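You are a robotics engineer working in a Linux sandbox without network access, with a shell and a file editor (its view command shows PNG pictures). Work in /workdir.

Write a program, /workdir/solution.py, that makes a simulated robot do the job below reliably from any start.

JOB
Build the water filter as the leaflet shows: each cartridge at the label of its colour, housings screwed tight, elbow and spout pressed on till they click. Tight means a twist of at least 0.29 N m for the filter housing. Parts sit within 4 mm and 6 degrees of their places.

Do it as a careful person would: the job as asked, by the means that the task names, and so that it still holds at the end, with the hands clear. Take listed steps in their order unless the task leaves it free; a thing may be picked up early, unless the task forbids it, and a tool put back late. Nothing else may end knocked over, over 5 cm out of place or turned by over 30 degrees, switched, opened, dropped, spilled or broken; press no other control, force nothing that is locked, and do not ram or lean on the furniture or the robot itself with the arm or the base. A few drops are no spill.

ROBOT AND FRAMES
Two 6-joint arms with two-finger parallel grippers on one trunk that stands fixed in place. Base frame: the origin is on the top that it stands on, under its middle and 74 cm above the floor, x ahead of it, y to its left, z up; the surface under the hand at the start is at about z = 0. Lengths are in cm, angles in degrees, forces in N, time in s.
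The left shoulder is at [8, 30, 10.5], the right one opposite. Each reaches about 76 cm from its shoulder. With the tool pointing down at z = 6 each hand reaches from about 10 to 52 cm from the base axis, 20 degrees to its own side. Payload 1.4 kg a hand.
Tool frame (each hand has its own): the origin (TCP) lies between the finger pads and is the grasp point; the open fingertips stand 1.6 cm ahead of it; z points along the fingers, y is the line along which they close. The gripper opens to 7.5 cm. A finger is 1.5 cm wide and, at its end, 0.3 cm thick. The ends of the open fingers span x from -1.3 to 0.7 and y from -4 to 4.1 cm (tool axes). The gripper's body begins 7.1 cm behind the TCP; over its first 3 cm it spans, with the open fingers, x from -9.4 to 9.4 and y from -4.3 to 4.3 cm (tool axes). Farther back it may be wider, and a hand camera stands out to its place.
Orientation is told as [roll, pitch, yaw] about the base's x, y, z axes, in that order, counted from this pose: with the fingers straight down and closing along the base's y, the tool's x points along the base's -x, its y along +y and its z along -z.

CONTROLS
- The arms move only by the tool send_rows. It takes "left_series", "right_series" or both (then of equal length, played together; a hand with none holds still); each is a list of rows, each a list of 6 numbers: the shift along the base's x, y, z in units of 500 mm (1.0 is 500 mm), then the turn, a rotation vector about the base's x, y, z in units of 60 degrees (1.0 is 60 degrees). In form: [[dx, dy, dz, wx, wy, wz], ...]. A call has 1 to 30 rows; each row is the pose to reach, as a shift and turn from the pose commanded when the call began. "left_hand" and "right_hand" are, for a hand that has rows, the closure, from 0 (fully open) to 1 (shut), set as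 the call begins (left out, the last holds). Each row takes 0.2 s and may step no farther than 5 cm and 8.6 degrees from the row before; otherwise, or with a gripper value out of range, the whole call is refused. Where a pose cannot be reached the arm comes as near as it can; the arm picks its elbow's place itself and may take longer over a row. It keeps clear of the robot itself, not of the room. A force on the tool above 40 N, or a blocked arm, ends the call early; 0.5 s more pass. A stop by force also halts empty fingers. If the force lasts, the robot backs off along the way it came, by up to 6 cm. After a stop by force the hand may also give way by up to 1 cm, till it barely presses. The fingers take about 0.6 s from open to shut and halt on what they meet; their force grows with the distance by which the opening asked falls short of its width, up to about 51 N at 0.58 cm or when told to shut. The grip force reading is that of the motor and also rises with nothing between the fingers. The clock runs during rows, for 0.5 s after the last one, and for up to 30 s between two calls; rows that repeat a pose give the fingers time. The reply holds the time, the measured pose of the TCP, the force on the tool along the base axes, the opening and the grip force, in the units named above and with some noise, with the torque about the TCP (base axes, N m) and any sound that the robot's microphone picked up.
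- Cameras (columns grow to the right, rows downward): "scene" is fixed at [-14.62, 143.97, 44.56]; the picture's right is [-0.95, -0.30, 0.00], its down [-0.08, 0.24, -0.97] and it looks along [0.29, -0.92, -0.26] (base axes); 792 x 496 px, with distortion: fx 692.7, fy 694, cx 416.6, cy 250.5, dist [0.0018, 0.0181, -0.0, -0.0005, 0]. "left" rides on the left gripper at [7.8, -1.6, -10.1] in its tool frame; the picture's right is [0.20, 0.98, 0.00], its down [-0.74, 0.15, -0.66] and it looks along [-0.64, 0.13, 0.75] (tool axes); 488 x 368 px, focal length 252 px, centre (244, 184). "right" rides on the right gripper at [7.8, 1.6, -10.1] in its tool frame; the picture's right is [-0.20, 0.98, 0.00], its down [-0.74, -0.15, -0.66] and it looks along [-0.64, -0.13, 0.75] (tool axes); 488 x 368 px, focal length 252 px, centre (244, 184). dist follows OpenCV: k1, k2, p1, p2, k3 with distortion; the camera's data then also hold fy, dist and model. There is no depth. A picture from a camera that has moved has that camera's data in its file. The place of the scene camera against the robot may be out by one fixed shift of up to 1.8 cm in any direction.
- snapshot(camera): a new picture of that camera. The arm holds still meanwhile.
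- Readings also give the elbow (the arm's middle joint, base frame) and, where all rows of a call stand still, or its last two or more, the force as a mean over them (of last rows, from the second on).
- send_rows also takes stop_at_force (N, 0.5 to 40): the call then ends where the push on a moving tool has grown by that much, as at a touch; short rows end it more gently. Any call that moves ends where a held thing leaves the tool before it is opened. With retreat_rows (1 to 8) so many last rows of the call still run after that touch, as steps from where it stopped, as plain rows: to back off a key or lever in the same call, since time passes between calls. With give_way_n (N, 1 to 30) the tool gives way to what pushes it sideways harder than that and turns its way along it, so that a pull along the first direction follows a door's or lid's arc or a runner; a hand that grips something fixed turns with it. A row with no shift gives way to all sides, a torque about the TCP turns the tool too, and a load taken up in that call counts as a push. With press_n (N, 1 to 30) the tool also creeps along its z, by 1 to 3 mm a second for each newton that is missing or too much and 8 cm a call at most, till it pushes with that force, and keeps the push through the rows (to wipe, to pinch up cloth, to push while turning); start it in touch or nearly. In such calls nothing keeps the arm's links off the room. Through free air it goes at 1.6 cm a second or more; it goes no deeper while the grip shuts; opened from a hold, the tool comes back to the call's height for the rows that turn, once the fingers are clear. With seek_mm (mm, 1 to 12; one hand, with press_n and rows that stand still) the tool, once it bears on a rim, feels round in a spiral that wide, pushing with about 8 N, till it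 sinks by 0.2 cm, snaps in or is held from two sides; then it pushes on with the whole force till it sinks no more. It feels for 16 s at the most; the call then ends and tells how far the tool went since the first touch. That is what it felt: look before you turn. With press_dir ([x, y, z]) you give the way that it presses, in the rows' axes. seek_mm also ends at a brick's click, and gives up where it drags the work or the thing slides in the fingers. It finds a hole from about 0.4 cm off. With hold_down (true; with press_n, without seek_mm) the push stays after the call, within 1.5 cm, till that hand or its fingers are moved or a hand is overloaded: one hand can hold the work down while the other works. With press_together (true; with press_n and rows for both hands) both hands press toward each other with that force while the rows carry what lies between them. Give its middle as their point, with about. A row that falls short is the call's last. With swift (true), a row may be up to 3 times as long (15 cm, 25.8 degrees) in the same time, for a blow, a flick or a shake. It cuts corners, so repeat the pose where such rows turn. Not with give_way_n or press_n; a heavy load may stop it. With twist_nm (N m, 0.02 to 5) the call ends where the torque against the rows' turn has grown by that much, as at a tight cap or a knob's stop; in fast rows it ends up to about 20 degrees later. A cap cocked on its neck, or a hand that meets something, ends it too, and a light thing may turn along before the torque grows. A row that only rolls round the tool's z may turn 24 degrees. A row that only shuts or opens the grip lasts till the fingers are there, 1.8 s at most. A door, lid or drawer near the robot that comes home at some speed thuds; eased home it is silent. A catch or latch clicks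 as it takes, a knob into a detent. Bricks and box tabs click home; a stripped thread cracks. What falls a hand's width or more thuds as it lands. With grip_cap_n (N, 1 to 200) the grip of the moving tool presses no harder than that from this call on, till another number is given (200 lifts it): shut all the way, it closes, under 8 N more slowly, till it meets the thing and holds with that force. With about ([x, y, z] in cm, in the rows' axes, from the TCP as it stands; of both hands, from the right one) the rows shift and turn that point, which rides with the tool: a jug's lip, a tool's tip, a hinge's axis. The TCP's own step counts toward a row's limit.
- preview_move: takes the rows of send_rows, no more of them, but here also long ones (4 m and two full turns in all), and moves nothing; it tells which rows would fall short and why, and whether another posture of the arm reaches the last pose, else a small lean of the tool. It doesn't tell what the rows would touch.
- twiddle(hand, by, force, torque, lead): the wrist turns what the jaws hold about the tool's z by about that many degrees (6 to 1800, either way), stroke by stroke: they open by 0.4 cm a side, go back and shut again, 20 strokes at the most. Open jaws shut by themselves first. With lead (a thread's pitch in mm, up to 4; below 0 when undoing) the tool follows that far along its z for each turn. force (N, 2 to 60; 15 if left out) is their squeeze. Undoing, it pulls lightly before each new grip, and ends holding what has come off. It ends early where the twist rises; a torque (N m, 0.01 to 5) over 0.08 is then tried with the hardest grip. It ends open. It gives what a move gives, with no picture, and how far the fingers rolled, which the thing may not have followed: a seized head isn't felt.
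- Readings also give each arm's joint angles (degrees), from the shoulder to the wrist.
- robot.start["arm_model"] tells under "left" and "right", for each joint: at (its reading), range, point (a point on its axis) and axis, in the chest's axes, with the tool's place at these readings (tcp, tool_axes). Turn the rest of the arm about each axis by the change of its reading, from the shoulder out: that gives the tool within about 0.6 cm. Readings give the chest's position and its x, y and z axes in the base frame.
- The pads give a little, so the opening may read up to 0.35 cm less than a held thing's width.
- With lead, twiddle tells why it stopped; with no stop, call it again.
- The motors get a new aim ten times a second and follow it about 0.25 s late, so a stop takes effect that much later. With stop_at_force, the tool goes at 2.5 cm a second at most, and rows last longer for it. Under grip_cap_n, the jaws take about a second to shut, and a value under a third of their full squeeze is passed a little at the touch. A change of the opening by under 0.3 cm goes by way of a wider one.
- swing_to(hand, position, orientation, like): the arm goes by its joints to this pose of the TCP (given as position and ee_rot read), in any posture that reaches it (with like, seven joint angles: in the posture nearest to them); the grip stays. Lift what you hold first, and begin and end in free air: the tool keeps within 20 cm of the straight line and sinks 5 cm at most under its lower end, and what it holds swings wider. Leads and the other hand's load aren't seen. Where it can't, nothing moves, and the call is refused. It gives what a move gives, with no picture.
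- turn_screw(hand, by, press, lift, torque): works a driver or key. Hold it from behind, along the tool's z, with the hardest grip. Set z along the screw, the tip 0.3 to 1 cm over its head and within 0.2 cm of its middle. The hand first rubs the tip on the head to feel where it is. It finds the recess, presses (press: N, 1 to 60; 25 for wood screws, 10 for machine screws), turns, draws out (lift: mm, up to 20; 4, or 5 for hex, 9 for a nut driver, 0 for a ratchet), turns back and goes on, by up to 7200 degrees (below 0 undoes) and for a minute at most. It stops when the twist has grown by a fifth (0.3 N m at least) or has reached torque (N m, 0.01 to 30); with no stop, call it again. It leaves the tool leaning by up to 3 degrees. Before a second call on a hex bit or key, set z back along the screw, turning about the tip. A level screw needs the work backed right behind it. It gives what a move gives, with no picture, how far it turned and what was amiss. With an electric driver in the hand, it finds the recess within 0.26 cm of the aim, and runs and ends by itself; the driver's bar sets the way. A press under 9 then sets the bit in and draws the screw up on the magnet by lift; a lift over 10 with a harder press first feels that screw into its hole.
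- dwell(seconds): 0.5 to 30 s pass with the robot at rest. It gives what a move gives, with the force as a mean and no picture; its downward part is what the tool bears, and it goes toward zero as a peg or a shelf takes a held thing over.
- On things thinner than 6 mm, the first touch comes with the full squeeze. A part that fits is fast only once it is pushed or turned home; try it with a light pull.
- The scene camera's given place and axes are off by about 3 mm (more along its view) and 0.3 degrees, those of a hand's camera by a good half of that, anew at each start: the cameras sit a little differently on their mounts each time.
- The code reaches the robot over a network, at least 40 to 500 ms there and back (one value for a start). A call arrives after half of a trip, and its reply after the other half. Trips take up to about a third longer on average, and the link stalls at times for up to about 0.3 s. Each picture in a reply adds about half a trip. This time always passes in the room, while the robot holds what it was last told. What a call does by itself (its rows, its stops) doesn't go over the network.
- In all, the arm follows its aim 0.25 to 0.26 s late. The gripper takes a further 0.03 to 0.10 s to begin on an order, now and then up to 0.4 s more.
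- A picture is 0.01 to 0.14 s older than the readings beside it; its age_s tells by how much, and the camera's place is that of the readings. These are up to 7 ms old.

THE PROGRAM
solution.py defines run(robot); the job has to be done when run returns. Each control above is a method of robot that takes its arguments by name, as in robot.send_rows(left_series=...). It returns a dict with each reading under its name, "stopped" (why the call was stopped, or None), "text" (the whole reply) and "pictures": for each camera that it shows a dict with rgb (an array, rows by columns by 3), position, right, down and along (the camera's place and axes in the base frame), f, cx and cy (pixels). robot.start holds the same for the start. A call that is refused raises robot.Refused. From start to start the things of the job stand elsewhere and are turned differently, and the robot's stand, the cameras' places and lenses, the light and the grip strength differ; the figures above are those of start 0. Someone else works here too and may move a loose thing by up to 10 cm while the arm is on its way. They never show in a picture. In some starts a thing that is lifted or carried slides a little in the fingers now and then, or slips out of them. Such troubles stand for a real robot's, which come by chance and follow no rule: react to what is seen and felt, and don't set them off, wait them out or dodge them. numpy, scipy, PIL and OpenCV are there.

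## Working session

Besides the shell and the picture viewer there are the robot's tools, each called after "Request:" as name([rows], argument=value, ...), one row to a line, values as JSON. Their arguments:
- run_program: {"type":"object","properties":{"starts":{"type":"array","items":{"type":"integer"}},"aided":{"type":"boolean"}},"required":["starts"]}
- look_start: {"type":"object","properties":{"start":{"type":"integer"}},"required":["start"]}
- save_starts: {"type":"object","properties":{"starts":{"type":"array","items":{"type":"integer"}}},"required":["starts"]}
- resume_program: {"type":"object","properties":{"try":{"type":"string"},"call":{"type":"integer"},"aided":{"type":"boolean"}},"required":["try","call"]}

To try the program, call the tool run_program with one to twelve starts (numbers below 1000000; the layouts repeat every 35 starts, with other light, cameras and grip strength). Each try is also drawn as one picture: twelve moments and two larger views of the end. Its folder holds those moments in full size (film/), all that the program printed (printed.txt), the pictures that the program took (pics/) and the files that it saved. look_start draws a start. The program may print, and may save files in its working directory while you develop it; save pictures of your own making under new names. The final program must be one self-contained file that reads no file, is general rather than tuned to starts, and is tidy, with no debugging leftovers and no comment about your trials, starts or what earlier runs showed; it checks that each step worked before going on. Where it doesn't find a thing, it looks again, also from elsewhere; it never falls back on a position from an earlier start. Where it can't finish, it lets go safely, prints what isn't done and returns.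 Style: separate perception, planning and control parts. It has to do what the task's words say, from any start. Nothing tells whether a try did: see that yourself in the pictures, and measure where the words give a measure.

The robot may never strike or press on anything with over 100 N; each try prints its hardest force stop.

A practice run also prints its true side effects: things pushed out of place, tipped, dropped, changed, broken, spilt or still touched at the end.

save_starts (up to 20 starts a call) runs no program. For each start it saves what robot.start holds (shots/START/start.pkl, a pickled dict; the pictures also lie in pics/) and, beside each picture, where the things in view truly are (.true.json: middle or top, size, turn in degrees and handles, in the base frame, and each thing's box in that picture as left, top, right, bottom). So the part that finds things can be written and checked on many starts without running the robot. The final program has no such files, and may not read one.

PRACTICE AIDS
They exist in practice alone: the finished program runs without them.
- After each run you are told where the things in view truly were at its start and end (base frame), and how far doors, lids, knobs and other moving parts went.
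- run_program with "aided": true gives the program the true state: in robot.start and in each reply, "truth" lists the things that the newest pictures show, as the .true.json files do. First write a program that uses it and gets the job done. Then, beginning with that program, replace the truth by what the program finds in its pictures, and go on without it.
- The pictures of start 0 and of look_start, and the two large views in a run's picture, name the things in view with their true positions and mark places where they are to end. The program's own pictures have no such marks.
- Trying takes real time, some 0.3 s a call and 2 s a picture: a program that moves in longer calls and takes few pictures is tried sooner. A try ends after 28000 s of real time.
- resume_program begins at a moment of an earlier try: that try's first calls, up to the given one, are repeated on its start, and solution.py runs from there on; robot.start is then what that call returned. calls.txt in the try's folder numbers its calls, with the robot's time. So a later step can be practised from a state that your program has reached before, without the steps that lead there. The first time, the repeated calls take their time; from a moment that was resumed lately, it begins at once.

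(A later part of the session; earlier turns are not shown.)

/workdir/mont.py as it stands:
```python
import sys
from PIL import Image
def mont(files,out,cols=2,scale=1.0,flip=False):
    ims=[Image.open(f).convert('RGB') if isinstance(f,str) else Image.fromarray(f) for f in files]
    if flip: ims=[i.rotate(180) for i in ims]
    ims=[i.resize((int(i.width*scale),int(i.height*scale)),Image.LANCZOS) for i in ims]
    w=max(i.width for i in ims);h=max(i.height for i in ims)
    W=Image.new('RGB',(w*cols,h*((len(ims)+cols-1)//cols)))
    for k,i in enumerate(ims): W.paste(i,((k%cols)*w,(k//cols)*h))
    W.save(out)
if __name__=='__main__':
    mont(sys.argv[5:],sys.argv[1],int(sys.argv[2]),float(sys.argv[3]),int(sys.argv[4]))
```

```bash
cd /workdir && W=230 ./lg 010_start12 '===== spout' 'Trace' | tail -22;  W=200 ./lg 010_start19 'SAVE down elbow' 'Trace'; python mont.py v/a.png 3 0.7 0 $(ls runs/010_start12/film/* | tail -2) $(ls runs/010_start12/ov/* | tail -1) $(ls runs/010_start19/ov/* | tail -2)  $(ls runs/010_start8/ov/* | sed -n 7p)
```

```text
 rel [0. 0.11 0.27]
=== SAVE down spout call 53 cpu 4
#54 t98 r n6 {press_n: 8,} [33.29,-28.39,14.31] F [1.2,1.7,8.6] T [-0.37,0.25,-0.06] w 0.72 50.7 
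 pressed rel [-0.05 0.59 0.26]
#55 t100 r n6 {press_n: 15,} [33.29,-28.38,14.24] F [-1.1,1.8,13.6] T [-0.37,0.24,-0.09] w 0.73 50.8 
 pressed rel [-0.07 0.83 0.23]
#56 t102 r n6 {press_n: 22,} [33.32,-28.38,14.17] F [-3.4,1.0,20.0] T [-0.38,0.18,-0.08] w 0.73 51.0 
 pressed rel [-0.07 1.13 0.22]
#57 t103 r n6 {press_n: 30,} [33.25,-28.38,13.73] F [-7.3,2.2,26.5] T [-0.49,0.12,-0.12] w 0.73 50.9 
 pressed rel [-0.09 1.26 -0.18]
 fit spout sup 0.54 n 41 moved [-0.1 -0.06 -0.02] turn 3.1 tilt 8.3
 rel [-0.03 1.16 -0.2 ]
#59 t105 r n2 [33.38,-28.38,13.86] F [-6.8,1.2,23.1] T [-0.51,0.1,-0.15] w 0.73 50.6 
#60 t106 r n3 {right_hand: 0.67} [32.96,-28.39,10.76] F [-1.4,0.2,5.6] T [-0.02,0.09,-0.03] w 2.45 0.1 
#61 t108 r n5 [31.37,-28.41,11.56] F [-1.0,0.3,-1.7] T [0.04,-0.03,0.03] w 2.45 0.0 
 fit spout sup 0.48 n 52 moved [-0.22 0.18 0.1 ] turn 1.6 tilt 2.9
 placed rel [-0.17 -0.09 -3.21]
=== SAVE placed call 62 cpu 4
===== seal
move right 0.0 1.0107234160784409
#63 t112 r n21 {right_hand: 0.01} [38.49,-16.31,17.64] F [2.6,2.2,0.3] T [-0.03,0.01,0.04] w 7.44 0.1 heard: pop | stops so far: 1,the hardest at 40 N | stopped in row 13 (right hand): the force on the tool passed its limit at 40 
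Traceback (most recent call last):
=== SAVE down elbow call 59 cpu 4
#60 t99 l n6 {press_n: 8,} [33.55,25.37,6.74] F [1.4,-1.4,8.6] T [0.14,0.12,0.02] w 1.79 53.8 
 pressed rel [-0.13 0.02 0.11]
#61 t101 l n6 {press_n: 15,} [33.55,25.35,6.69] F [1.4,-1.7,14.3] T [0.03,0.45,-0.03] w 1.79 54.0 
 pressed rel [-0.11 0.04 0.07]
#62 t102 l n6 {press_n: 22,} [33.54,25.36,6.67] F [1.2,-1.8,21.9] T [0.04,0.49,0.0] w 1.79 54.5 
 pressed rel [-0.11 0.05 0.06]
#63 t104 l n6 {press_n: 30,} [33.37,25.41,6.38] F [-0.8,-2.7,28.3] T [-0.05,0.51,-0.06] w 1.79 54.2 
 pressed rel [-0.18 -0.11 -0.23]
 fit elbow sup 0.75 n 13 moved [-0.07 -0.01 0.02] turn 2.1 tilt 1.5
 rel [-0.17 -0.18 -0.21]
#65 t106 l n2 [33.37,25.4,6.31] F [-1.0,-2.8,27.9] T [-0.02,0.49,-0.03] w 1.79 54.6 
#66 t107 l n3 {left_hand: 0.53} [33.65,25.24,5.26] F [-0.9,-2.2,20.6] T [-0.01,0.34,-0.01] w 3.49 0.9 
#67 t109 l n5 [33.72,25.01,6.59] F [0.9,-1.2,0.1] T [0.06,-0.04,-0.01] w 3.47 0.0 
 fit elbow sup 0.70 n 26 moved [-0.06 -0.42 0.29] turn 3.5 tilt 2.1
 placed rel [ 0.41 0.05 -1.06]
=== SAVE placed call 68 cpu 4
===== spout
move left 29.999999999999993 inf
===== seal
move left 0.0 0.5744062893364867
#69 t112 l n13 {left_hand: 0.01} [30.44,31.6,15.69] F [0.8,-0.9,0.6] T [0.0,0.02,-0.06] w 7.36 0.1 
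#70 t115 l n12 {left_hand: 0.01} [25.97,34.53,5.2] F [0.0,0.0,0.5] T [-0.03,0.03,-0.01] w 7.36 0.1 
 fit seal sup 0.92 n 88 moved [0.02 0.11 0.14] turn 0.1 tilt 0.1 err [-0.3 0.12 0.13] ttilt 0 tyaw -90.0 [1.4,1.9]
#72 t117 l n4 [26.26,34.55,2.35] F [-0.9,-1.1,12.2] T [0.34,0.17,-0.02] w 7.34 0.0 
#73 t119 l n5 [26.27,34.59,2.34] F [3.0,-1.7,11.3] T [0.42,0.23,0.06] w 7.34 0.0 
#74 t120 l n5 [26.24,34.59,2.39] F [-0.8,-2.3,8.7] T [0.43,0.11,0.02] w 7.34 0.0 
#75 t122 l n5 [26.24,34.6,2.36] F [-1.4,-1.3,9.1] T [0.46,0.13,0.03] w 7.34 0.0 
#76 t123 l n4 [26.22,34.59,2.39] F [3.5,0.2,7.3] T [0.25,0.15,0.09] w 7.36 0.1 
 fit seal sup 0.80 n 77 moved [-0.01 0.01 0.08] turn 0.2 tilt 0.2 err [-0.32 0.05 0.08] ttilt 0 tyaw -90.0 [1.4,1.9]
#78 t125 l n4 [26.28,34.61,2.27] F [-0.6,-2.1,20.6] T [0.69,0.3,-0.04] w 7.36 0.1 
#79 t126 l n4 [26.31,34.58,2.27] F [-0.3,-1.7,21.0] T [0.08,0.06,0.16] w 7.36 0.1 
#80 t128 l n3 [26.29,34.59,2.27] F [2.5,-2.2,20.0] T [0.71,0.38,0.07] w 7.36 0.1 
#81 t129 l n4 [26.28,34.6,2.27] F [0.3,-3.0,21.6] T [0.81,0.35,0.04] w 7.36 0.1 
#82 t130 l n4 [26.3,34.6,2.27] F [1.8,-3.5,22.6] T [0.84,0.37,0.06] w 7.36 0.1 
 fit seal sup 0.82 n 78 moved [ 0.04 -0.01 -0.03] turn 0.1 tilt 0.1 err [-0.27 0.04 -0.02] ttilt 0 tyaw -90.0 [1.4,1.9]
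#84 t137 l n3 {grip_cap_n: 5,left_hand: 1.0} [26.24,34.7,2.28] F [-1.2,-2.6,22.2] T [0.5,0.16,0.03] w 7.12 3.5 
#85 t138 l n5 [26.26,34.87,2.39] F [-2.4,-0.5,0.5] T [0.08,0.04,0.02] w 5.54 0.8 
Traceback (most recent call last):
```

View /workdir/v/a.png

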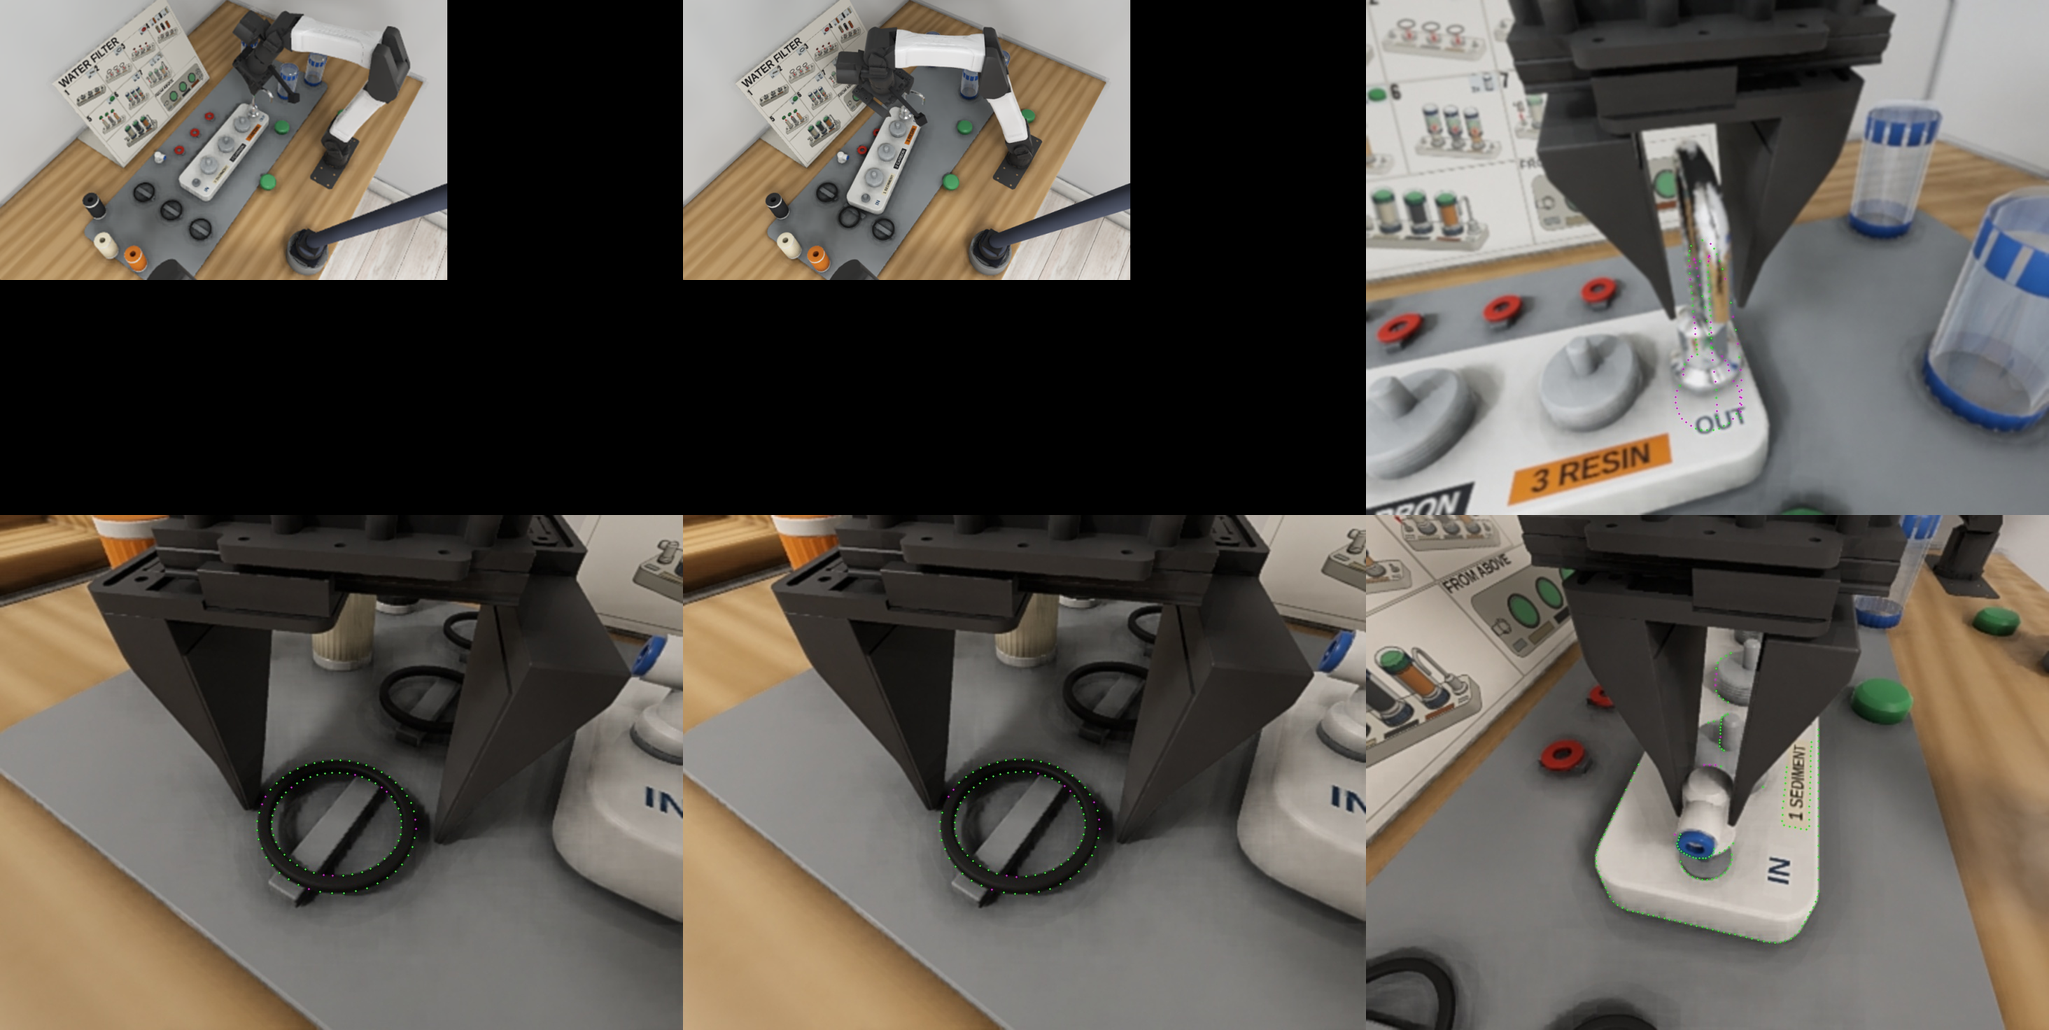

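```bash
cd /workdir && wc -l src/*.py *.py && ls
```

```text
   169 src/a_geometry.py
   160 src/b_arm.py
    78 src/c2_atlas.py
   278 src/c_vision.py
   141 src/d_parts.py
   107 src/e_world.py
    51 src/f_detect.py
    76 src/g_track.py
   293 src/h_plan.py
   101 src/i_control.py
    65 src/j_task.py
    65 base0.py
    10 build.py
    28 dev.py
    12 dump.py
    12 dump2.py
    12 e1.py
    33 e2.py
    42 e3.py
    21 exp1.py
    24 exp2.py
    62 explib.py
    18 fr.py
    16 geo.py
    89 hook.py
    27 kin.py
    12 mont.py
    25 rep.py
    36 shape_man.py
    67 shape_parts.py
    32 shapefit.py
  1720 solution.py
     8 sub.py
    14 t1.py
    18 t10.py
    11 t11.py
    11 t2.py
    38 t3.py
    16 t4.py
     9 t5.py
    13 t6.py
    10 t7.py
    24 t8.py
     8 t9.py
    42 tplan.py
     8 truthlib.py
  4112 total
base0.py
build.py
cal5.pkl
dev.py
dump.py
dump2.py
e1.py
e2.py
e3.py
exp1.py
exp2.py
explib.py
fr.py
geo.py
gripmask.pkl
hook.py
kin.py
lg
manposes.pkl
mont.py
pics
rep.py
runs
shape_man.py
shape_parts.py
shapefit.py
shots
solution.py
src
start0
sub.py
t1.py
t10.py
t11.py
t2.py
t3.py
t4.py
t5.py
t6.py
t7.py
t8.py
t9.py
tplan.py
truthlib.py
v
```

```bash
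cd /workdir && cat src/a_geometry.py src/b_arm.py src/c_vision.py
```

```text
import itertools
from dataclasses import dataclass, field

import cv2
import numpy as np
from scipy.sparse.csgraph import dijkstra
from scipy.spatial.transform import Rotation

# ======================================================================================
# Geometry. Lengths are in cm and angles in degrees; a pose is a 4 x 4 matrix.
# ======================================================================================

X, Y, Z = np.eye(3)


def norm(v):
    return np.linalg.norm(v, axis=-1)


def unit(v):
    return np.asarray(v) / np.maximum(norm(v), 1e-12)[..., None]


def wrap(angle):
    return (angle + 180.0) % 360.0 - 180.0


def heading(v):
    return np.degrees(np.arctan2(v[..., 1], v[..., 0]))


def angle_between(a, b):
    return np.degrees(np.arccos(np.clip(np.sum(unit(a) * unit(b), -1), -1.0, 1.0)))


def shift(v):
    """The pose(s) that shift by v."""
    v = np.asarray(v, float)
    pose = np.tile(np.eye(4), v.shape[:-1] + (1, 1))
    pose[..., :3, 3] = v
    return pose


def turn(axis, angle=1.0):
    """The pose(s) that turn by the rotation vector axis * angle."""
    vector = np.asarray(axis, float) * np.asarray(angle, float)[..., None]
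    pose = np.tile(np.eye(4), vector.shape[:-1] + (1, 1))
    matrix = Rotation.from_rotvec(vector.reshape(-1, 3), degrees=True).as_matrix()
    pose[..., :3, :3] = matrix.reshape(vector.shape[:-1] + (3, 3))
    return pose


def frame(x_axis, y_axis, z_axis, origin):
    pose = np.eye(4)
    pose[:3, :3] = Rotation.from_matrix(np.column_stack([x_axis, y_axis, z_axis])).as_matrix()
    pose[:3, 3] = origin
    return pose


def inverse(pose):
    return np.linalg.inv(pose)


def place_of(pose):
    return pose[..., :3, 3]


def axis_of(pose):
    return pose[..., :3, 2]


def turn_of(pose):
    return Rotation.from_matrix(pose[..., :3, :3]).as_rotvec(degrees=True)


def carry(pose, points):
    """Points (n x 3) moved by one pose, or by each of a stack of poses."""
    return np.asarray(points) @ np.swapaxes(pose[..., :3, :3], -1, -2) + pose[..., None, :3, 3]


def nudge(step):
    """The pose(s) of a step: three shifts and a rotation vector."""
    step = np.asarray(step, float)
    return shift(step[..., :3]) @ turn(step[..., 3:])


def step_of(pose):
    return np.concatenate([place_of(pose), turn_of(pose)], -1)


def about(point, pose):
    """The same motion, made about a point instead of the origin."""
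    return shift(point) @ pose @ shift(-np.asarray(point))


def swing(a, b):
    """The shortest turn that takes direction a to direction b."""
    return turn(unit(np.cross(a, b)), angle_between(a, b))


def blend(start, goal, fractions):
    """Poses on the straight way between two poses."""
    fractions = np.asarray(fractions, float)
    poses = turn(turn_of(goal @ inverse(start)), fractions) @ start
    poses[..., :3, 3] = place_of(start) + fractions[..., None] * (place_of(goal) - place_of(start))
    return poses


def circle(radius, height, centre=(0.0, 0.0), count=48):
    angles = np.arange(count) * 2 * np.pi / count
    return np.column_stack([centre[0] + radius * np.cos(angles), centre[1] + radius * np.sin(angles),
                            np.full(count, height)])


def lathe(profile, centre=(0.0, 0.0), count=48):
    """Points on the round body whose profile is a list of (radius, height)."""
    return np.vstack([circle(radius, height, centre, count) for radius, height in profile])


def grid(*ranges):
    return np.array(list(itertools.product(*ranges)), float)


def rounded_rectangle(half_x, half_y, radius, height):
    arc = circle(radius, height)
    return np.vstack([arc + [x * (half_x - radius), y * (half_y - radius), 0] for x, y in grid((-1, 1), (-1, 1))])


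def polyline(knots, spacing):
    """Evenly spaced points along a chain of knots."""
    knots = np.asarray(knots, float)
    length = np.append(0, np.cumsum(norm(np.diff(knots, axis=0))))
    along = np.linspace(0, length[-1], int(np.ceil(length[-1] / spacing)) + 1)
    return np.column_stack([np.interp(along, length, column) for column in knots.T])


@dataclass
class Solid:
    """A block whose upright edges are rounded, at most to a cylinder."""
    pose: np.ndarray
    half: np.ndarray
    radius: float = 0.0

    def moved(self, pose):
        return Solid(pose @ self.pose, self.half, self.radius)

    def distance(self, points):
        """The distance of points from the surface; below zero inside."""
        beyond = np.abs((points - place_of(self.pose)) @ self.pose[:3, :3]) - self.half
        flat = beyond[..., :2] + self.radius
        side, top = norm(np.maximum(flat, 0)) + np.minimum(flat.max(-1), 0) - self.radius, beyond[..., 2]
        return np.hypot(np.maximum(side, 0), np.maximum(top, 0)) + np.minimum(np.maximum(side, top), 0)

    def cloud(self):
        rim = rounded_rectangle(*self.half[:2], self.radius, self.half[2])[::4]
        return carry(self.pose, np.vstack([rim, -rim]))


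def block(low, high, radius=0.0):
    return Solid(shift(np.add(low, high) / 2), np.subtract(high, low) / 2, radius)


def rod(start, end, radius):
    way = np.subtract(end, start)
    return Solid(shift(np.add(start, end) / 2) @ swing(Z, way), np.array([radius, radius, norm(way) / 2]), radius)


def post(radius, low, high, x=0.0):
    return rod([x, 0, low], [x, 0, high], radius)
from a_geometry import *
# ======================================================================================
# The robot's body
# ======================================================================================

SIDES = {"left": 1.0, "right": -1.0}
DOWN = np.diag([-1.0, 1.0, -1.0, 1.0])  # the tool with its fingers straight down
FULL_OPENING = 7.5

# Sections of a finger in the tool frame: z, least x, greatest x, thickness.
FINGER = ((1.6, -0.6, 0.7, 0.2), (-1.4, -2.6, 0.75, 0.65), (-5.2, -5.3, 0.8, 2.3), (-7.0, -9.4, 0.8, 2.3))


def camera_mount(side):
    """The pose of a hand's camera in its tool frame."""
    s = SIDES[side]
    right, along = np.array([0.2032 * s, 0.9791, 0.0]), np.array([-0.6425, 0.1333 * s, 0.7546])
    return frame(right, np.cross(along, right), along, [7.77, -1.6 * s, -10.13])


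def gripper_pieces(side, opening):
    """The gripper as convex clouds of points in the tool frame."""
    half, s = opening / 2, SIDES[side]
    pieces = [grid((-9.0, 0.2), (-4.3, 4.3), (-7.0, -9.0)),
              grid((-1.0, 0.7), (s * (half - 3.6), s * half), (-6.4, -7.1))]
    for way in (-1, 1):
        sections = [grid((low, high), (way * half, way * (half + thick)), [z]) for z, low, high, thick in FINGER]
        pieces += [np.vstack(pair) for pair in itertools.pairwise(sections)]
    return pieces


def gripper_balls(opening):
    """The gripper as balls (x, y, z, radius) in the tool frame, with a margin that grows away from the tips."""
    balls = [(x, y, -7.6, 1.9) for x, y in grid(np.linspace(-8.2, -0.4, 5), np.linspace(-3.1, 3.1, 4))]
    for z in (1.35, 0.8, 0.0, -1.0, -2.2, -3.5, -5.0, -6.4):
        low, high, thick = (np.interp(-z, -np.array(FINGER)[:, 0], column) for column in np.array(FINGER).T[1:])
        across = np.linspace(low + thick / 2 + 0.1, high - thick / 2 - 0.1, 3 if z > -2 else 4)
        balls += [(x, way * (opening + thick) / 2, z, thick / 2 + 0.2 - 0.06 * z) for x, way in grid(across, (-1, 1))]
    return np.array(balls)


class Arm:
    """An arm's state and kinematics as its motors tell them, and the errors by which it truly lies elsewhere."""

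    AXES = (Z, Y, Y, Y, -X, Z)
    LINKS = np.array([[2, 0, 0], [0, 0, 26.4], [-6, 0, 24.5], [0, 0, 7.4], [0, 0, 0], [4.4, 0, 16.63]])
    LOW = np.array([-143.0, -86.0, 8.0, -86.0, -86.0, -116.0])
    HIGH = np.array([143.0, 116.0, 170.0, 86.0, 86.0, 116.0])
    # Shift and tilt of the stand, offsets of the joints, their sag per N m, shift and turn of the hand.
    ERROR_SPREAD = np.array([1, 1, 0.7, 0.4, 0.4, 0.01, 1, 1, 1, 3, 3, 3, 0.1, 0.15, 0.4, 0.2, 0.2, 0.4, 0.3, 0.3, 0.3])

    def __init__(self, side, base):
        self.side = side
        self.base = np.asarray(base, float)
        self.mount = camera_mount(side)
        self.errors = np.zeros(len(self.ERROR_SPREAD))
        self.joints = np.zeros(6)
        self.opening = FULL_OPENING
        camera = [8.4, -1.7 * SIDES[side], -10.9]
        # Upper arm, elbow, forearm, wrist, gripper motor, camera and its stalk: link, two ends, radius.
        self.limbs = ((1, [0, 0, -19], [0, 0, -5], 4.6), (2, [6, 0, -24.5], [1.5, 0, -21.5], 6.0),
                      (2, [0, 0, -17], [0, 0, 0], 4.2), (3, [-3.5, 0, -7.4], [-6, 0, 0], 4.2),
                      (5, [-4.4, 0, -10], [-4.4, 0, -17], 3.7), (5, camera, np.add(camera, [0.3, 0, -0.3]), 2.3),
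                      (5, [-1.5, 0, -12.5], camera, 1.3))

    @property
    def pose(self):
        return self.tool(self.joints)

    def chain(self, joints):
        """The frames at the ends of the six links, counted from the arm's base; the last is the tool's."""
        frames = [np.eye(4)]
        for axis, link, angle in zip(self.AXES, self.LINKS, np.moveaxis(joints, -1, 0)):
            frames.append(frames[-1] @ turn(axis, angle) @ shift(link))
        return frames[1:]

    def solve(self, pose):
        """The joint angles of a tool pose counted from the arm's base; out of reach, the elbow reads below zero."""
        wrist = carry(pose, [-self.LINKS[5]])[..., 0, :]
        yaw = heading(wrist)
        hand = turn(Z, -yaw) @ pose
        pitch = np.arctan2(hand[..., 0, 2], hand[..., 2, 2]) % (2 * np.pi)
        lean, roll = np.arcsin(np.clip(hand[..., 1, 2], -1, 1)), np.arctan2(hand[..., 1, 0], hand[..., 1, 1])
        out = norm(wrist[..., :2]) - self.LINKS[0, 0] - self.LINKS[3, 2] * np.sin(pitch)
        up = wrist[..., 2] - self.LINKS[3, 2] * np.cos(pitch)
        upper, fore = norm(self.LINKS[1:3])
        cosine = (out ** 2 + up ** 2 - upper ** 2 - fore ** 2) / (2 * upper * fore)
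        bend = np.arccos(np.clip(cosine, -1, 1))
        shoulder = np.arctan2(out, up) - np.arctan2(fore * np.sin(bend), upper + fore * np.cos(bend))
        elbow = bend - np.arctan2(self.LINKS[2, 0], self.LINKS[2, 2])
        angles = [shoulder, np.where(cosine < 0.985, elbow, -1.0), pitch - shoulder - elbow, lean, roll]
        return np.stack([yaw, *np.degrees(angles)], -1)

    def read_pose(self, joints):
        """The tool's pose as the motors tell it."""
        return shift(self.base) @ self.chain(joints)[-1]

    def read_joints(self, pose):
        return self.solve(shift(-self.base) @ pose)

    @staticmethod
    def joint_errors(joints, errors):
        pitches = np.radians(np.cumsum(joints[..., 1:4], -1) - [0, 14, 0])
        moments = np.sin(pitches) * [7.5, 4.5, 1.3]
        sag = np.cumsum(moments[..., ::-1], -1)[..., ::-1] * errors[..., 12:15]
        return errors[..., 6:12] + sag @ np.eye(6)[1:4]

    def frames(self, joints, errors=None):
        """Where the links truly are at these readings."""
        errors = self.errors if errors is None else errors
        stand = shift(self.base) @ nudge(errors[..., :6])
        frames = [stand @ link for link in self.chain(joints + self.joint_errors(joints, errors))]
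        return frames[:-1] + [frames[-1] @ nudge(errors[..., 15:])]

    def tool(self, joints, errors=None):
        """Where the tool truly is at these readings."""
        return self.frames(joints, errors)[-1]

    def reach(self, pose):
        """The readings at which the tool truly has this pose."""
        stand = shift(self.base) @ nudge(self.errors[:6])
        true = self.solve(inverse(stand) @ pose @ inverse(nudge(self.errors[15:])))
        joints = true
        for _ in range(3):
            joints = true - self.joint_errors(joints, self.errors)
        return joints

    def slack(self, joints):
        """How far the joints are from their nearest limit."""
        return np.minimum(joints - self.LOW, self.HIGH - joints).min(-1)

    def balls(self, joints, hand):
        """The centres and radii of balls that fill the arm from its elbow on, and of those of the hand (tool frame)."""
        frames = self.frames(joints)
        rows = [(link, polyline([start, end], 0.8 * radius), radius) for link, start, end, radius in self.limbs[1:]]
        rows.append((5, hand[:, :3], hand[:, 3]))
        return (np.concatenate([carry(frames[link], centres) for link, centres, _ in rows], -2),
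                np.concatenate([np.broadcast_to(radius, len(centres)) for _, centres, radius in rows]))

    def solids(self):
        """The arm as it stands now, without its gripper."""
        frames = self.frames(self.joints)
        solids = []
        for link, start, end, radius in self.limbs:
            extra = 0.7 * radius * unit(np.subtract(end, start))
            solids.append(rod(start - extra, end + extra, radius).moved(frames[link]))
        return solids

    def gripper(self):
        return [carry(self.pose, piece) for piece in gripper_pieces(self.side, self.opening)]


def stand_solids(arms):
    """What never moves of the robot: the camera mast and the arms' feet."""
    solids = [post(5.3, 0, 4), post(4.5, 0, 10), rod([0, 0, 8], [-16.5, 0, 56], 2.8)]
    for arm in arms:
        foot = shift(arm.base * [1, 1, 0])
        solids += [block([-3.7, -10, 0], [3.7, 10, 0.3]).moved(foot), post(4.6, 0, 8).moved(foot),
                   post(5.6, 7, 15).moved(foot)]
    return solids
from b_arm import *
# ======================================================================================
# Perception 1: pictures, and the fitting of a body's contours to them
# ======================================================================================


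class View:
    """A picture with the model of its camera; a hand's picture keeps the arm's readings."""

    def __init__(self, picture, arm=None):
        self.rgb = cv2.GaussianBlur(np.asarray(picture["rgb"], np.float32), (0, 0), 0.6)
        self.focal = np.array([picture["f"], picture.get("fy", picture["f"])])
        self.centre = np.array([picture["cx"], picture["cy"]]) - 0.5
        self.lens = picture.get("dist")
        self.size = np.array(self.rgb.shape[1::-1])
        self.pose = frame(picture["right"], picture["down"], picture["along"], picture["position"])
        self.blocked = np.zeros(self.rgb.shape[:2], np.uint8)
        self.arm = arm
        self.joints = arm and arm.joints
        self.refresh()

    def refresh(self):
        """Take on what is now known of the arm's errors."""
        if self.arm:
            self.pose = self.arm.tool(self.joints) @ self.arm.mount

    @property
    def eye(self):
        return place_of(self.pose)

    def depth(self, points):
        return (points - self.eye) @ axis_of(self.pose)

    def project(self, points):
        """The pixels of points given in the base frame."""
        local = (points - self.eye) @ self.pose[:3, :3]
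        flat = np.clip(local[..., :2] / np.maximum(local[..., 2:], 0.05), -40, 40)
        if self.lens is not None:
            square = np.minimum(np.sum(flat ** 2, -1, keepdims=True), 1.5)
            k1, k2, p1, p2, k3 = self.lens
            flat = (flat * (1 + square * (k1 + square * (k2 + square * k3)))
                    + 2 * flat * (flat @ [p2, p1])[..., None] + square * [p2, p1])
        return flat * self.focal + self.centre

    def cover(self, clouds, margin=0):
        """The mask of what convex clouds of points (base frame) cover, grown by a margin in pixels."""
        mask = np.zeros(self.rgb.shape[:2], np.uint8)
        for cloud in clouds:
            cloud = cloud[self.depth(cloud) > 0.5]
            if len(cloud) > 2:
                hull = cv2.convexHull(np.round(self.project(cloud)).astype(np.int32))
                cv2.fillConvexPoly(mask, hull, 1)
                if margin:
                    cv2.polylines(mask, [hull], True, 1, 2 * margin)
        return mask

    def shows(self, pixels, hidden=None):
        """Which pixels lie in the picture, clear of the robot and of a mask."""
        inside = np.all((pixels > 2) & (pixels < self.size - 3), -1)
        return inside & (pick(self.blocked if hidden is None else self.blocked | hidden, pixels) == 0)


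def pick(image, pixels):
    """The values of the nearest pixels."""
    columns = np.clip(np.round(pixels[..., 0]), 0, image.shape[1] - 1).astype(int)
    rows = np.clip(np.round(pixels[..., 1]), 0, image.shape[0] - 1).astype(int)
    return image[rows, columns]


# What a surface has more of than its surroundings, as weights of red, green and blue.
LIGHTER = np.array([0.2, 0.3, 0.5])
DARKER = np.array([-0.4, -0.4, -0.2])
REDDER = np.array([0.7, -0.7, 0.0])
GREENER = np.array([-0.8, 1.1, -0.3])
BLUER = np.array([-0.8, -0.2, 1.0])
YELLOWER = np.array([0.7, 0.3, -1.0])


@dataclass
class Silhouette:
    """The outline of a convex cloud of points. Without a contrast, any change of colour counts."""
    cloud: np.ndarray
    contrast: np.ndarray = None
    weight: float = 1.0
    behind: tuple = ()

    def sample(self, view, pose):
        """Points on the contour (body frame) and their outward normals in the picture."""
        cloud = self.cloud[view.depth(carry(pose, self.cloud)) > 2.0]
        if len(cloud) < 3:
            return np.zeros((0, 3)), np.zeros((0, 2))
        pixels = view.project(carry(pose, cloud))
        order = cv2.convexHull(pixels.astype(np.float32), returnPoints=False)[:, 0]
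        order = np.append(order, order[0])
        sides = np.diff(pixels[order], axis=0)
        length = np.append(0, np.cumsum(np.minimum(norm(sides), 200.0)))
        count = int(np.clip(length[-1] / 4, 32, 400))
        along = np.interp((np.arange(count) + 0.5) / count * length[-1], length, np.arange(len(order)))
        index = np.minimum(along.astype(int), len(sides) - 1)
        points = cloud[order[index]] + (along - index)[:, None] * (cloud[order[index + 1]] - cloud[order[index]])
        return points, unit(sides[index, ::-1] * [1, -1])


@dataclass
class Border:
    """The border of a flat face, running anticlockwise as seen from above."""
    line: np.ndarray
    contrast: np.ndarray = None
    weight: float = 1.0
    behind: tuple = ()

    def sample(self, view, pose):
        pixels = view.project(carry(pose, self.line))
        ahead = view.depth(carry(pose, self.line)) > 3.0
        return self.line[ahead], unit(np.gradient(pixels, axis=0)[ahead, ::-1] * [-1, 1])


@dataclass
class Tube:
    """Both outlines of a round tube along a curve."""
    curve: np.ndarray
    radius: float
    contrast: np.ndarray = None
    weight: float = 1.0
    behind: tuple = ()

    def sample(self, view, pose):
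        sight = self.curve - carry(inverse(pose), [view.eye])
        out = self.radius * unit(np.cross(np.gradient(self.curve, axis=0), sight))
        middles, points = np.vstack([self.curve, self.curve]), np.vstack([self.curve + out, self.curve - out])
        return points, unit(view.project(carry(pose, points)) - view.project(carry(pose, middles)))


@dataclass
class Squeezed:
    """The contour of a soft body that is pressed to a share of its width along y."""
    contour: Tube
    share: float
    contrast: np.ndarray = None
    weight: float = 1.0
    behind: tuple = ()

    def sample(self, view, pose):
        points, out = self.contour.sample(view, pose * [1, self.share, 1, 1])
        points = points * [1, self.share, 1]
        normals = unit(np.gradient(view.project(carry(pose, points)), axis=0)[:, ::-1] * [1, -1])
        return points, normals * np.sign(np.sum(normals * out, 1))[:, None]


@dataclass
class Rim:
    """A circle on a round body where the colour changes, as far as its surface faces the camera."""
    radius: float
    height: float
    out: tuple
    facing: tuple
    contrast: np.ndarray = None
    weight: float = 1.0
    behind: tuple = ()

    def sample(self, view, pose):
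        """'out' (away from the coloured side) and 'facing' are given as (radial, axial) directions."""
        points, radial = circle(self.radius, self.height), circle(1.0, 0.0)
        sight = unit(carry(inverse(pose), [view.eye]) - points)
        seen = np.sum(sight * unit(self.facing[0] * radial + self.facing[1] * Z), 1) > 0.15
        pixels = view.project(carry(pose, points))
        normals = unit((np.roll(pixels, -1, 0) - np.roll(pixels, 1, 0))[:, ::-1] * [1, -1])
        out = view.project(carry(pose, points + 0.1 * (self.out[0] * radial + self.out[1] * Z))) - pixels
        return points[seen], (normals * np.sign(np.sum(normals * out, 1))[:, None])[seen]


@dataclass
class Trace:
    """The visible contour points of a body in one view, and the edges found for them."""
    points: np.ndarray
    normals: np.ndarray
    contrasts: np.ndarray
    weights: np.ndarray
    edges: np.ndarray = None
    strengths: np.ndarray = None

    def gaps(self, view, pose):
        """How far, in pixels, each contour point lies outside its edge."""
        return np.sum((view.project(carry(pose, self.points)) - self.edges) * self.normals, -1)


def trace(view, contours, pose, hidden=None, whole=False):
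    """The contours as far as they show; 'whole' keeps what is masked or outside the picture, too."""
    columns = []
    for contour in contours:
        points, normals = contour.sample(view, pose)
        pixels = view.project(carry(pose, points))
        seen = view.shows(pixels, hidden) | whole
        if contour.behind and seen.any():
            seen &= pick(view.cover([carry(pose, cloud) for cloud in contour.behind], 2), pixels) == 0
        contrast = np.zeros(3) if contour.contrast is None else contour.contrast
        columns.append((points[seen], normals[seen], np.tile(contrast, (seen.sum(), 1)),
                        np.full(seen.sum(), contour.weight)))
    return Trace(*map(np.concatenate, zip(*columns)))


def edge_response(change, contrasts):
    """How much a change of colour from outside to inside looks like the expected edge."""
    signed = np.sum(change * contrasts, -1)
    return np.where(contrasts.any(-1), np.maximum(signed, 0), 0.6 * norm(change))


def find_edges(view, outline, pose, reach):
    """Look along each normal, up to 'reach' pixels, for the best edge."""
    offsets = np.arange(-reach - 2, reach + 2.1, 0.5)
    pixels = view.project(carry(pose, outline.points))
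    probes = (pixels[:, None] + offsets[:, None] * outline.normals[:, None]).astype(np.float32)
    colours = cv2.remap(view.rgb, probes, None, cv2.INTER_CUBIC, borderMode=cv2.BORDER_REPLICATE)
    response = edge_response(colours[:, :-4] - colours[:, 4:], outline.contrasts[:, None])
    before, middle, after, offsets = response[:, :-2], response[:, 1:-1], response[:, 2:], offsets[3:-3]
    merit = middle / (middle + 25) * np.exp(-0.5 * (offsets / reach) ** 2) * ((middle >= before) & (middle > after))
    best = np.arange(len(pixels)), merit.argmax(1)
    bend = np.maximum(2 * middle[best] - before[best] - after[best], 1e-6)
    found = offsets[best[1]] + np.clip(0.25 * (after[best] - before[best]) / bend, -0.25, 0.25)
    outline.edges = pixels + found[:, None] * outline.normals
    outline.strengths = np.clip((middle[best] - 3) / 9, 0, 1) * (merit[best] > 0)


def rank_poses(view, contours, pose, candidates, hidden=None, blur=2.0, whole=False):
    """How well the contours, as seen at 'pose', match the picture's edges at each candidate pose."""
    outline = trace(view, contours, pose, hidden, whole)
    keep = slice(None, None, len(outline.points) // 160 + 1)
    normals, weights = outline.normals[keep], outline.weights[keep]
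    smooth = cv2.GaussianBlur(view.rgb, (0, 0), blur)
    pixels = view.project(carry(candidates, outline.points[keep]))
    change = pick(smooth, pixels - blur * normals) - pick(smooth, pixels + blur * normals)
    response = edge_response(change, outline.contrasts[keep]) * view.shows(pixels, hidden)
    return response / (response + 25) @ weights / max(weights.sum(), 1.0)


@dataclass
class Fit:
    pose: np.ndarray
    support: float  # the share of the visible contour that lies on an edge
    count: float  # the number of such contour points
    information: np.ndarray  # what the pictures tell of a step of the body, in its own frame
    traces: list


EDGE_NOISE = 0.8  # pixels
EDGE_SWELL = 0.4  # blur and shade move all of a body's edges out or in by about so many pixels


def tether(pose, spread):
    """The stiffness that keeps a body within 'spread' of a pose: three shifts and three turns of its parent frame."""
    axes = np.kron(np.eye(2), pose[:3, :3])
    return axes.T @ np.diag(np.asarray(spread, float) ** -2) @ axes


def fit_body(views, contours, pose, stiffness, hidden=None, start=None, reaches=(6, 4, 3, 2, 2)):
    """Move a body, which is tethered to 'pose', till its contours lie on the edges of the views."""
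    hidden = hidden or [None] * len(views)
    probes = nudge(np.vstack([np.zeros(6), 0.01 * np.eye(6)]))
    current = pose if start is None else start
    for reach in reaches:
        traces = [(view, trace(view, contours, current, mask)) for view, mask in zip(views, hidden)]
        traces = [(view, outline) for view, outline in traces if len(outline.points)]
        if not traces:
            return Fit(pose, 0.0, 0.0, np.zeros((6, 6)), [])
        for view, outline in traces:
            find_edges(view, outline, current, reach)
        weights = np.concatenate([outline.weights for _, outline in traces])
        strengths = np.concatenate([outline.strengths for _, outline in traces])
        for scale in (0.6 * reach, 0.35 * reach, 0.25 * reach):
            gaps = np.hstack([outline.gaps(view, current @ probes) for view, outline in traces])
            slopes = (gaps[1:] - gaps[0]) / 0.01
            trust = weights * strengths / (1 + (gaps[0] / max(scale, 0.7)) ** 2) / EDGE_NOISE ** 2
            weighted = (slopes - (slopes @ trust / (trust.sum() + EDGE_SWELL ** -2))[:, None]) * trust
            information = weighted @ slopes.T
            pull = weighted @ gaps[0] + stiffness @ step_of(inverse(pose) @ current)
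            current = current @ nudge(-np.linalg.solve(information + stiffness, pull))
    count = np.sum(weights * strengths * np.exp(-0.5 * gaps[0] ** 2))
    return Fit(current, count / weights.sum(), count, information, traces)
```

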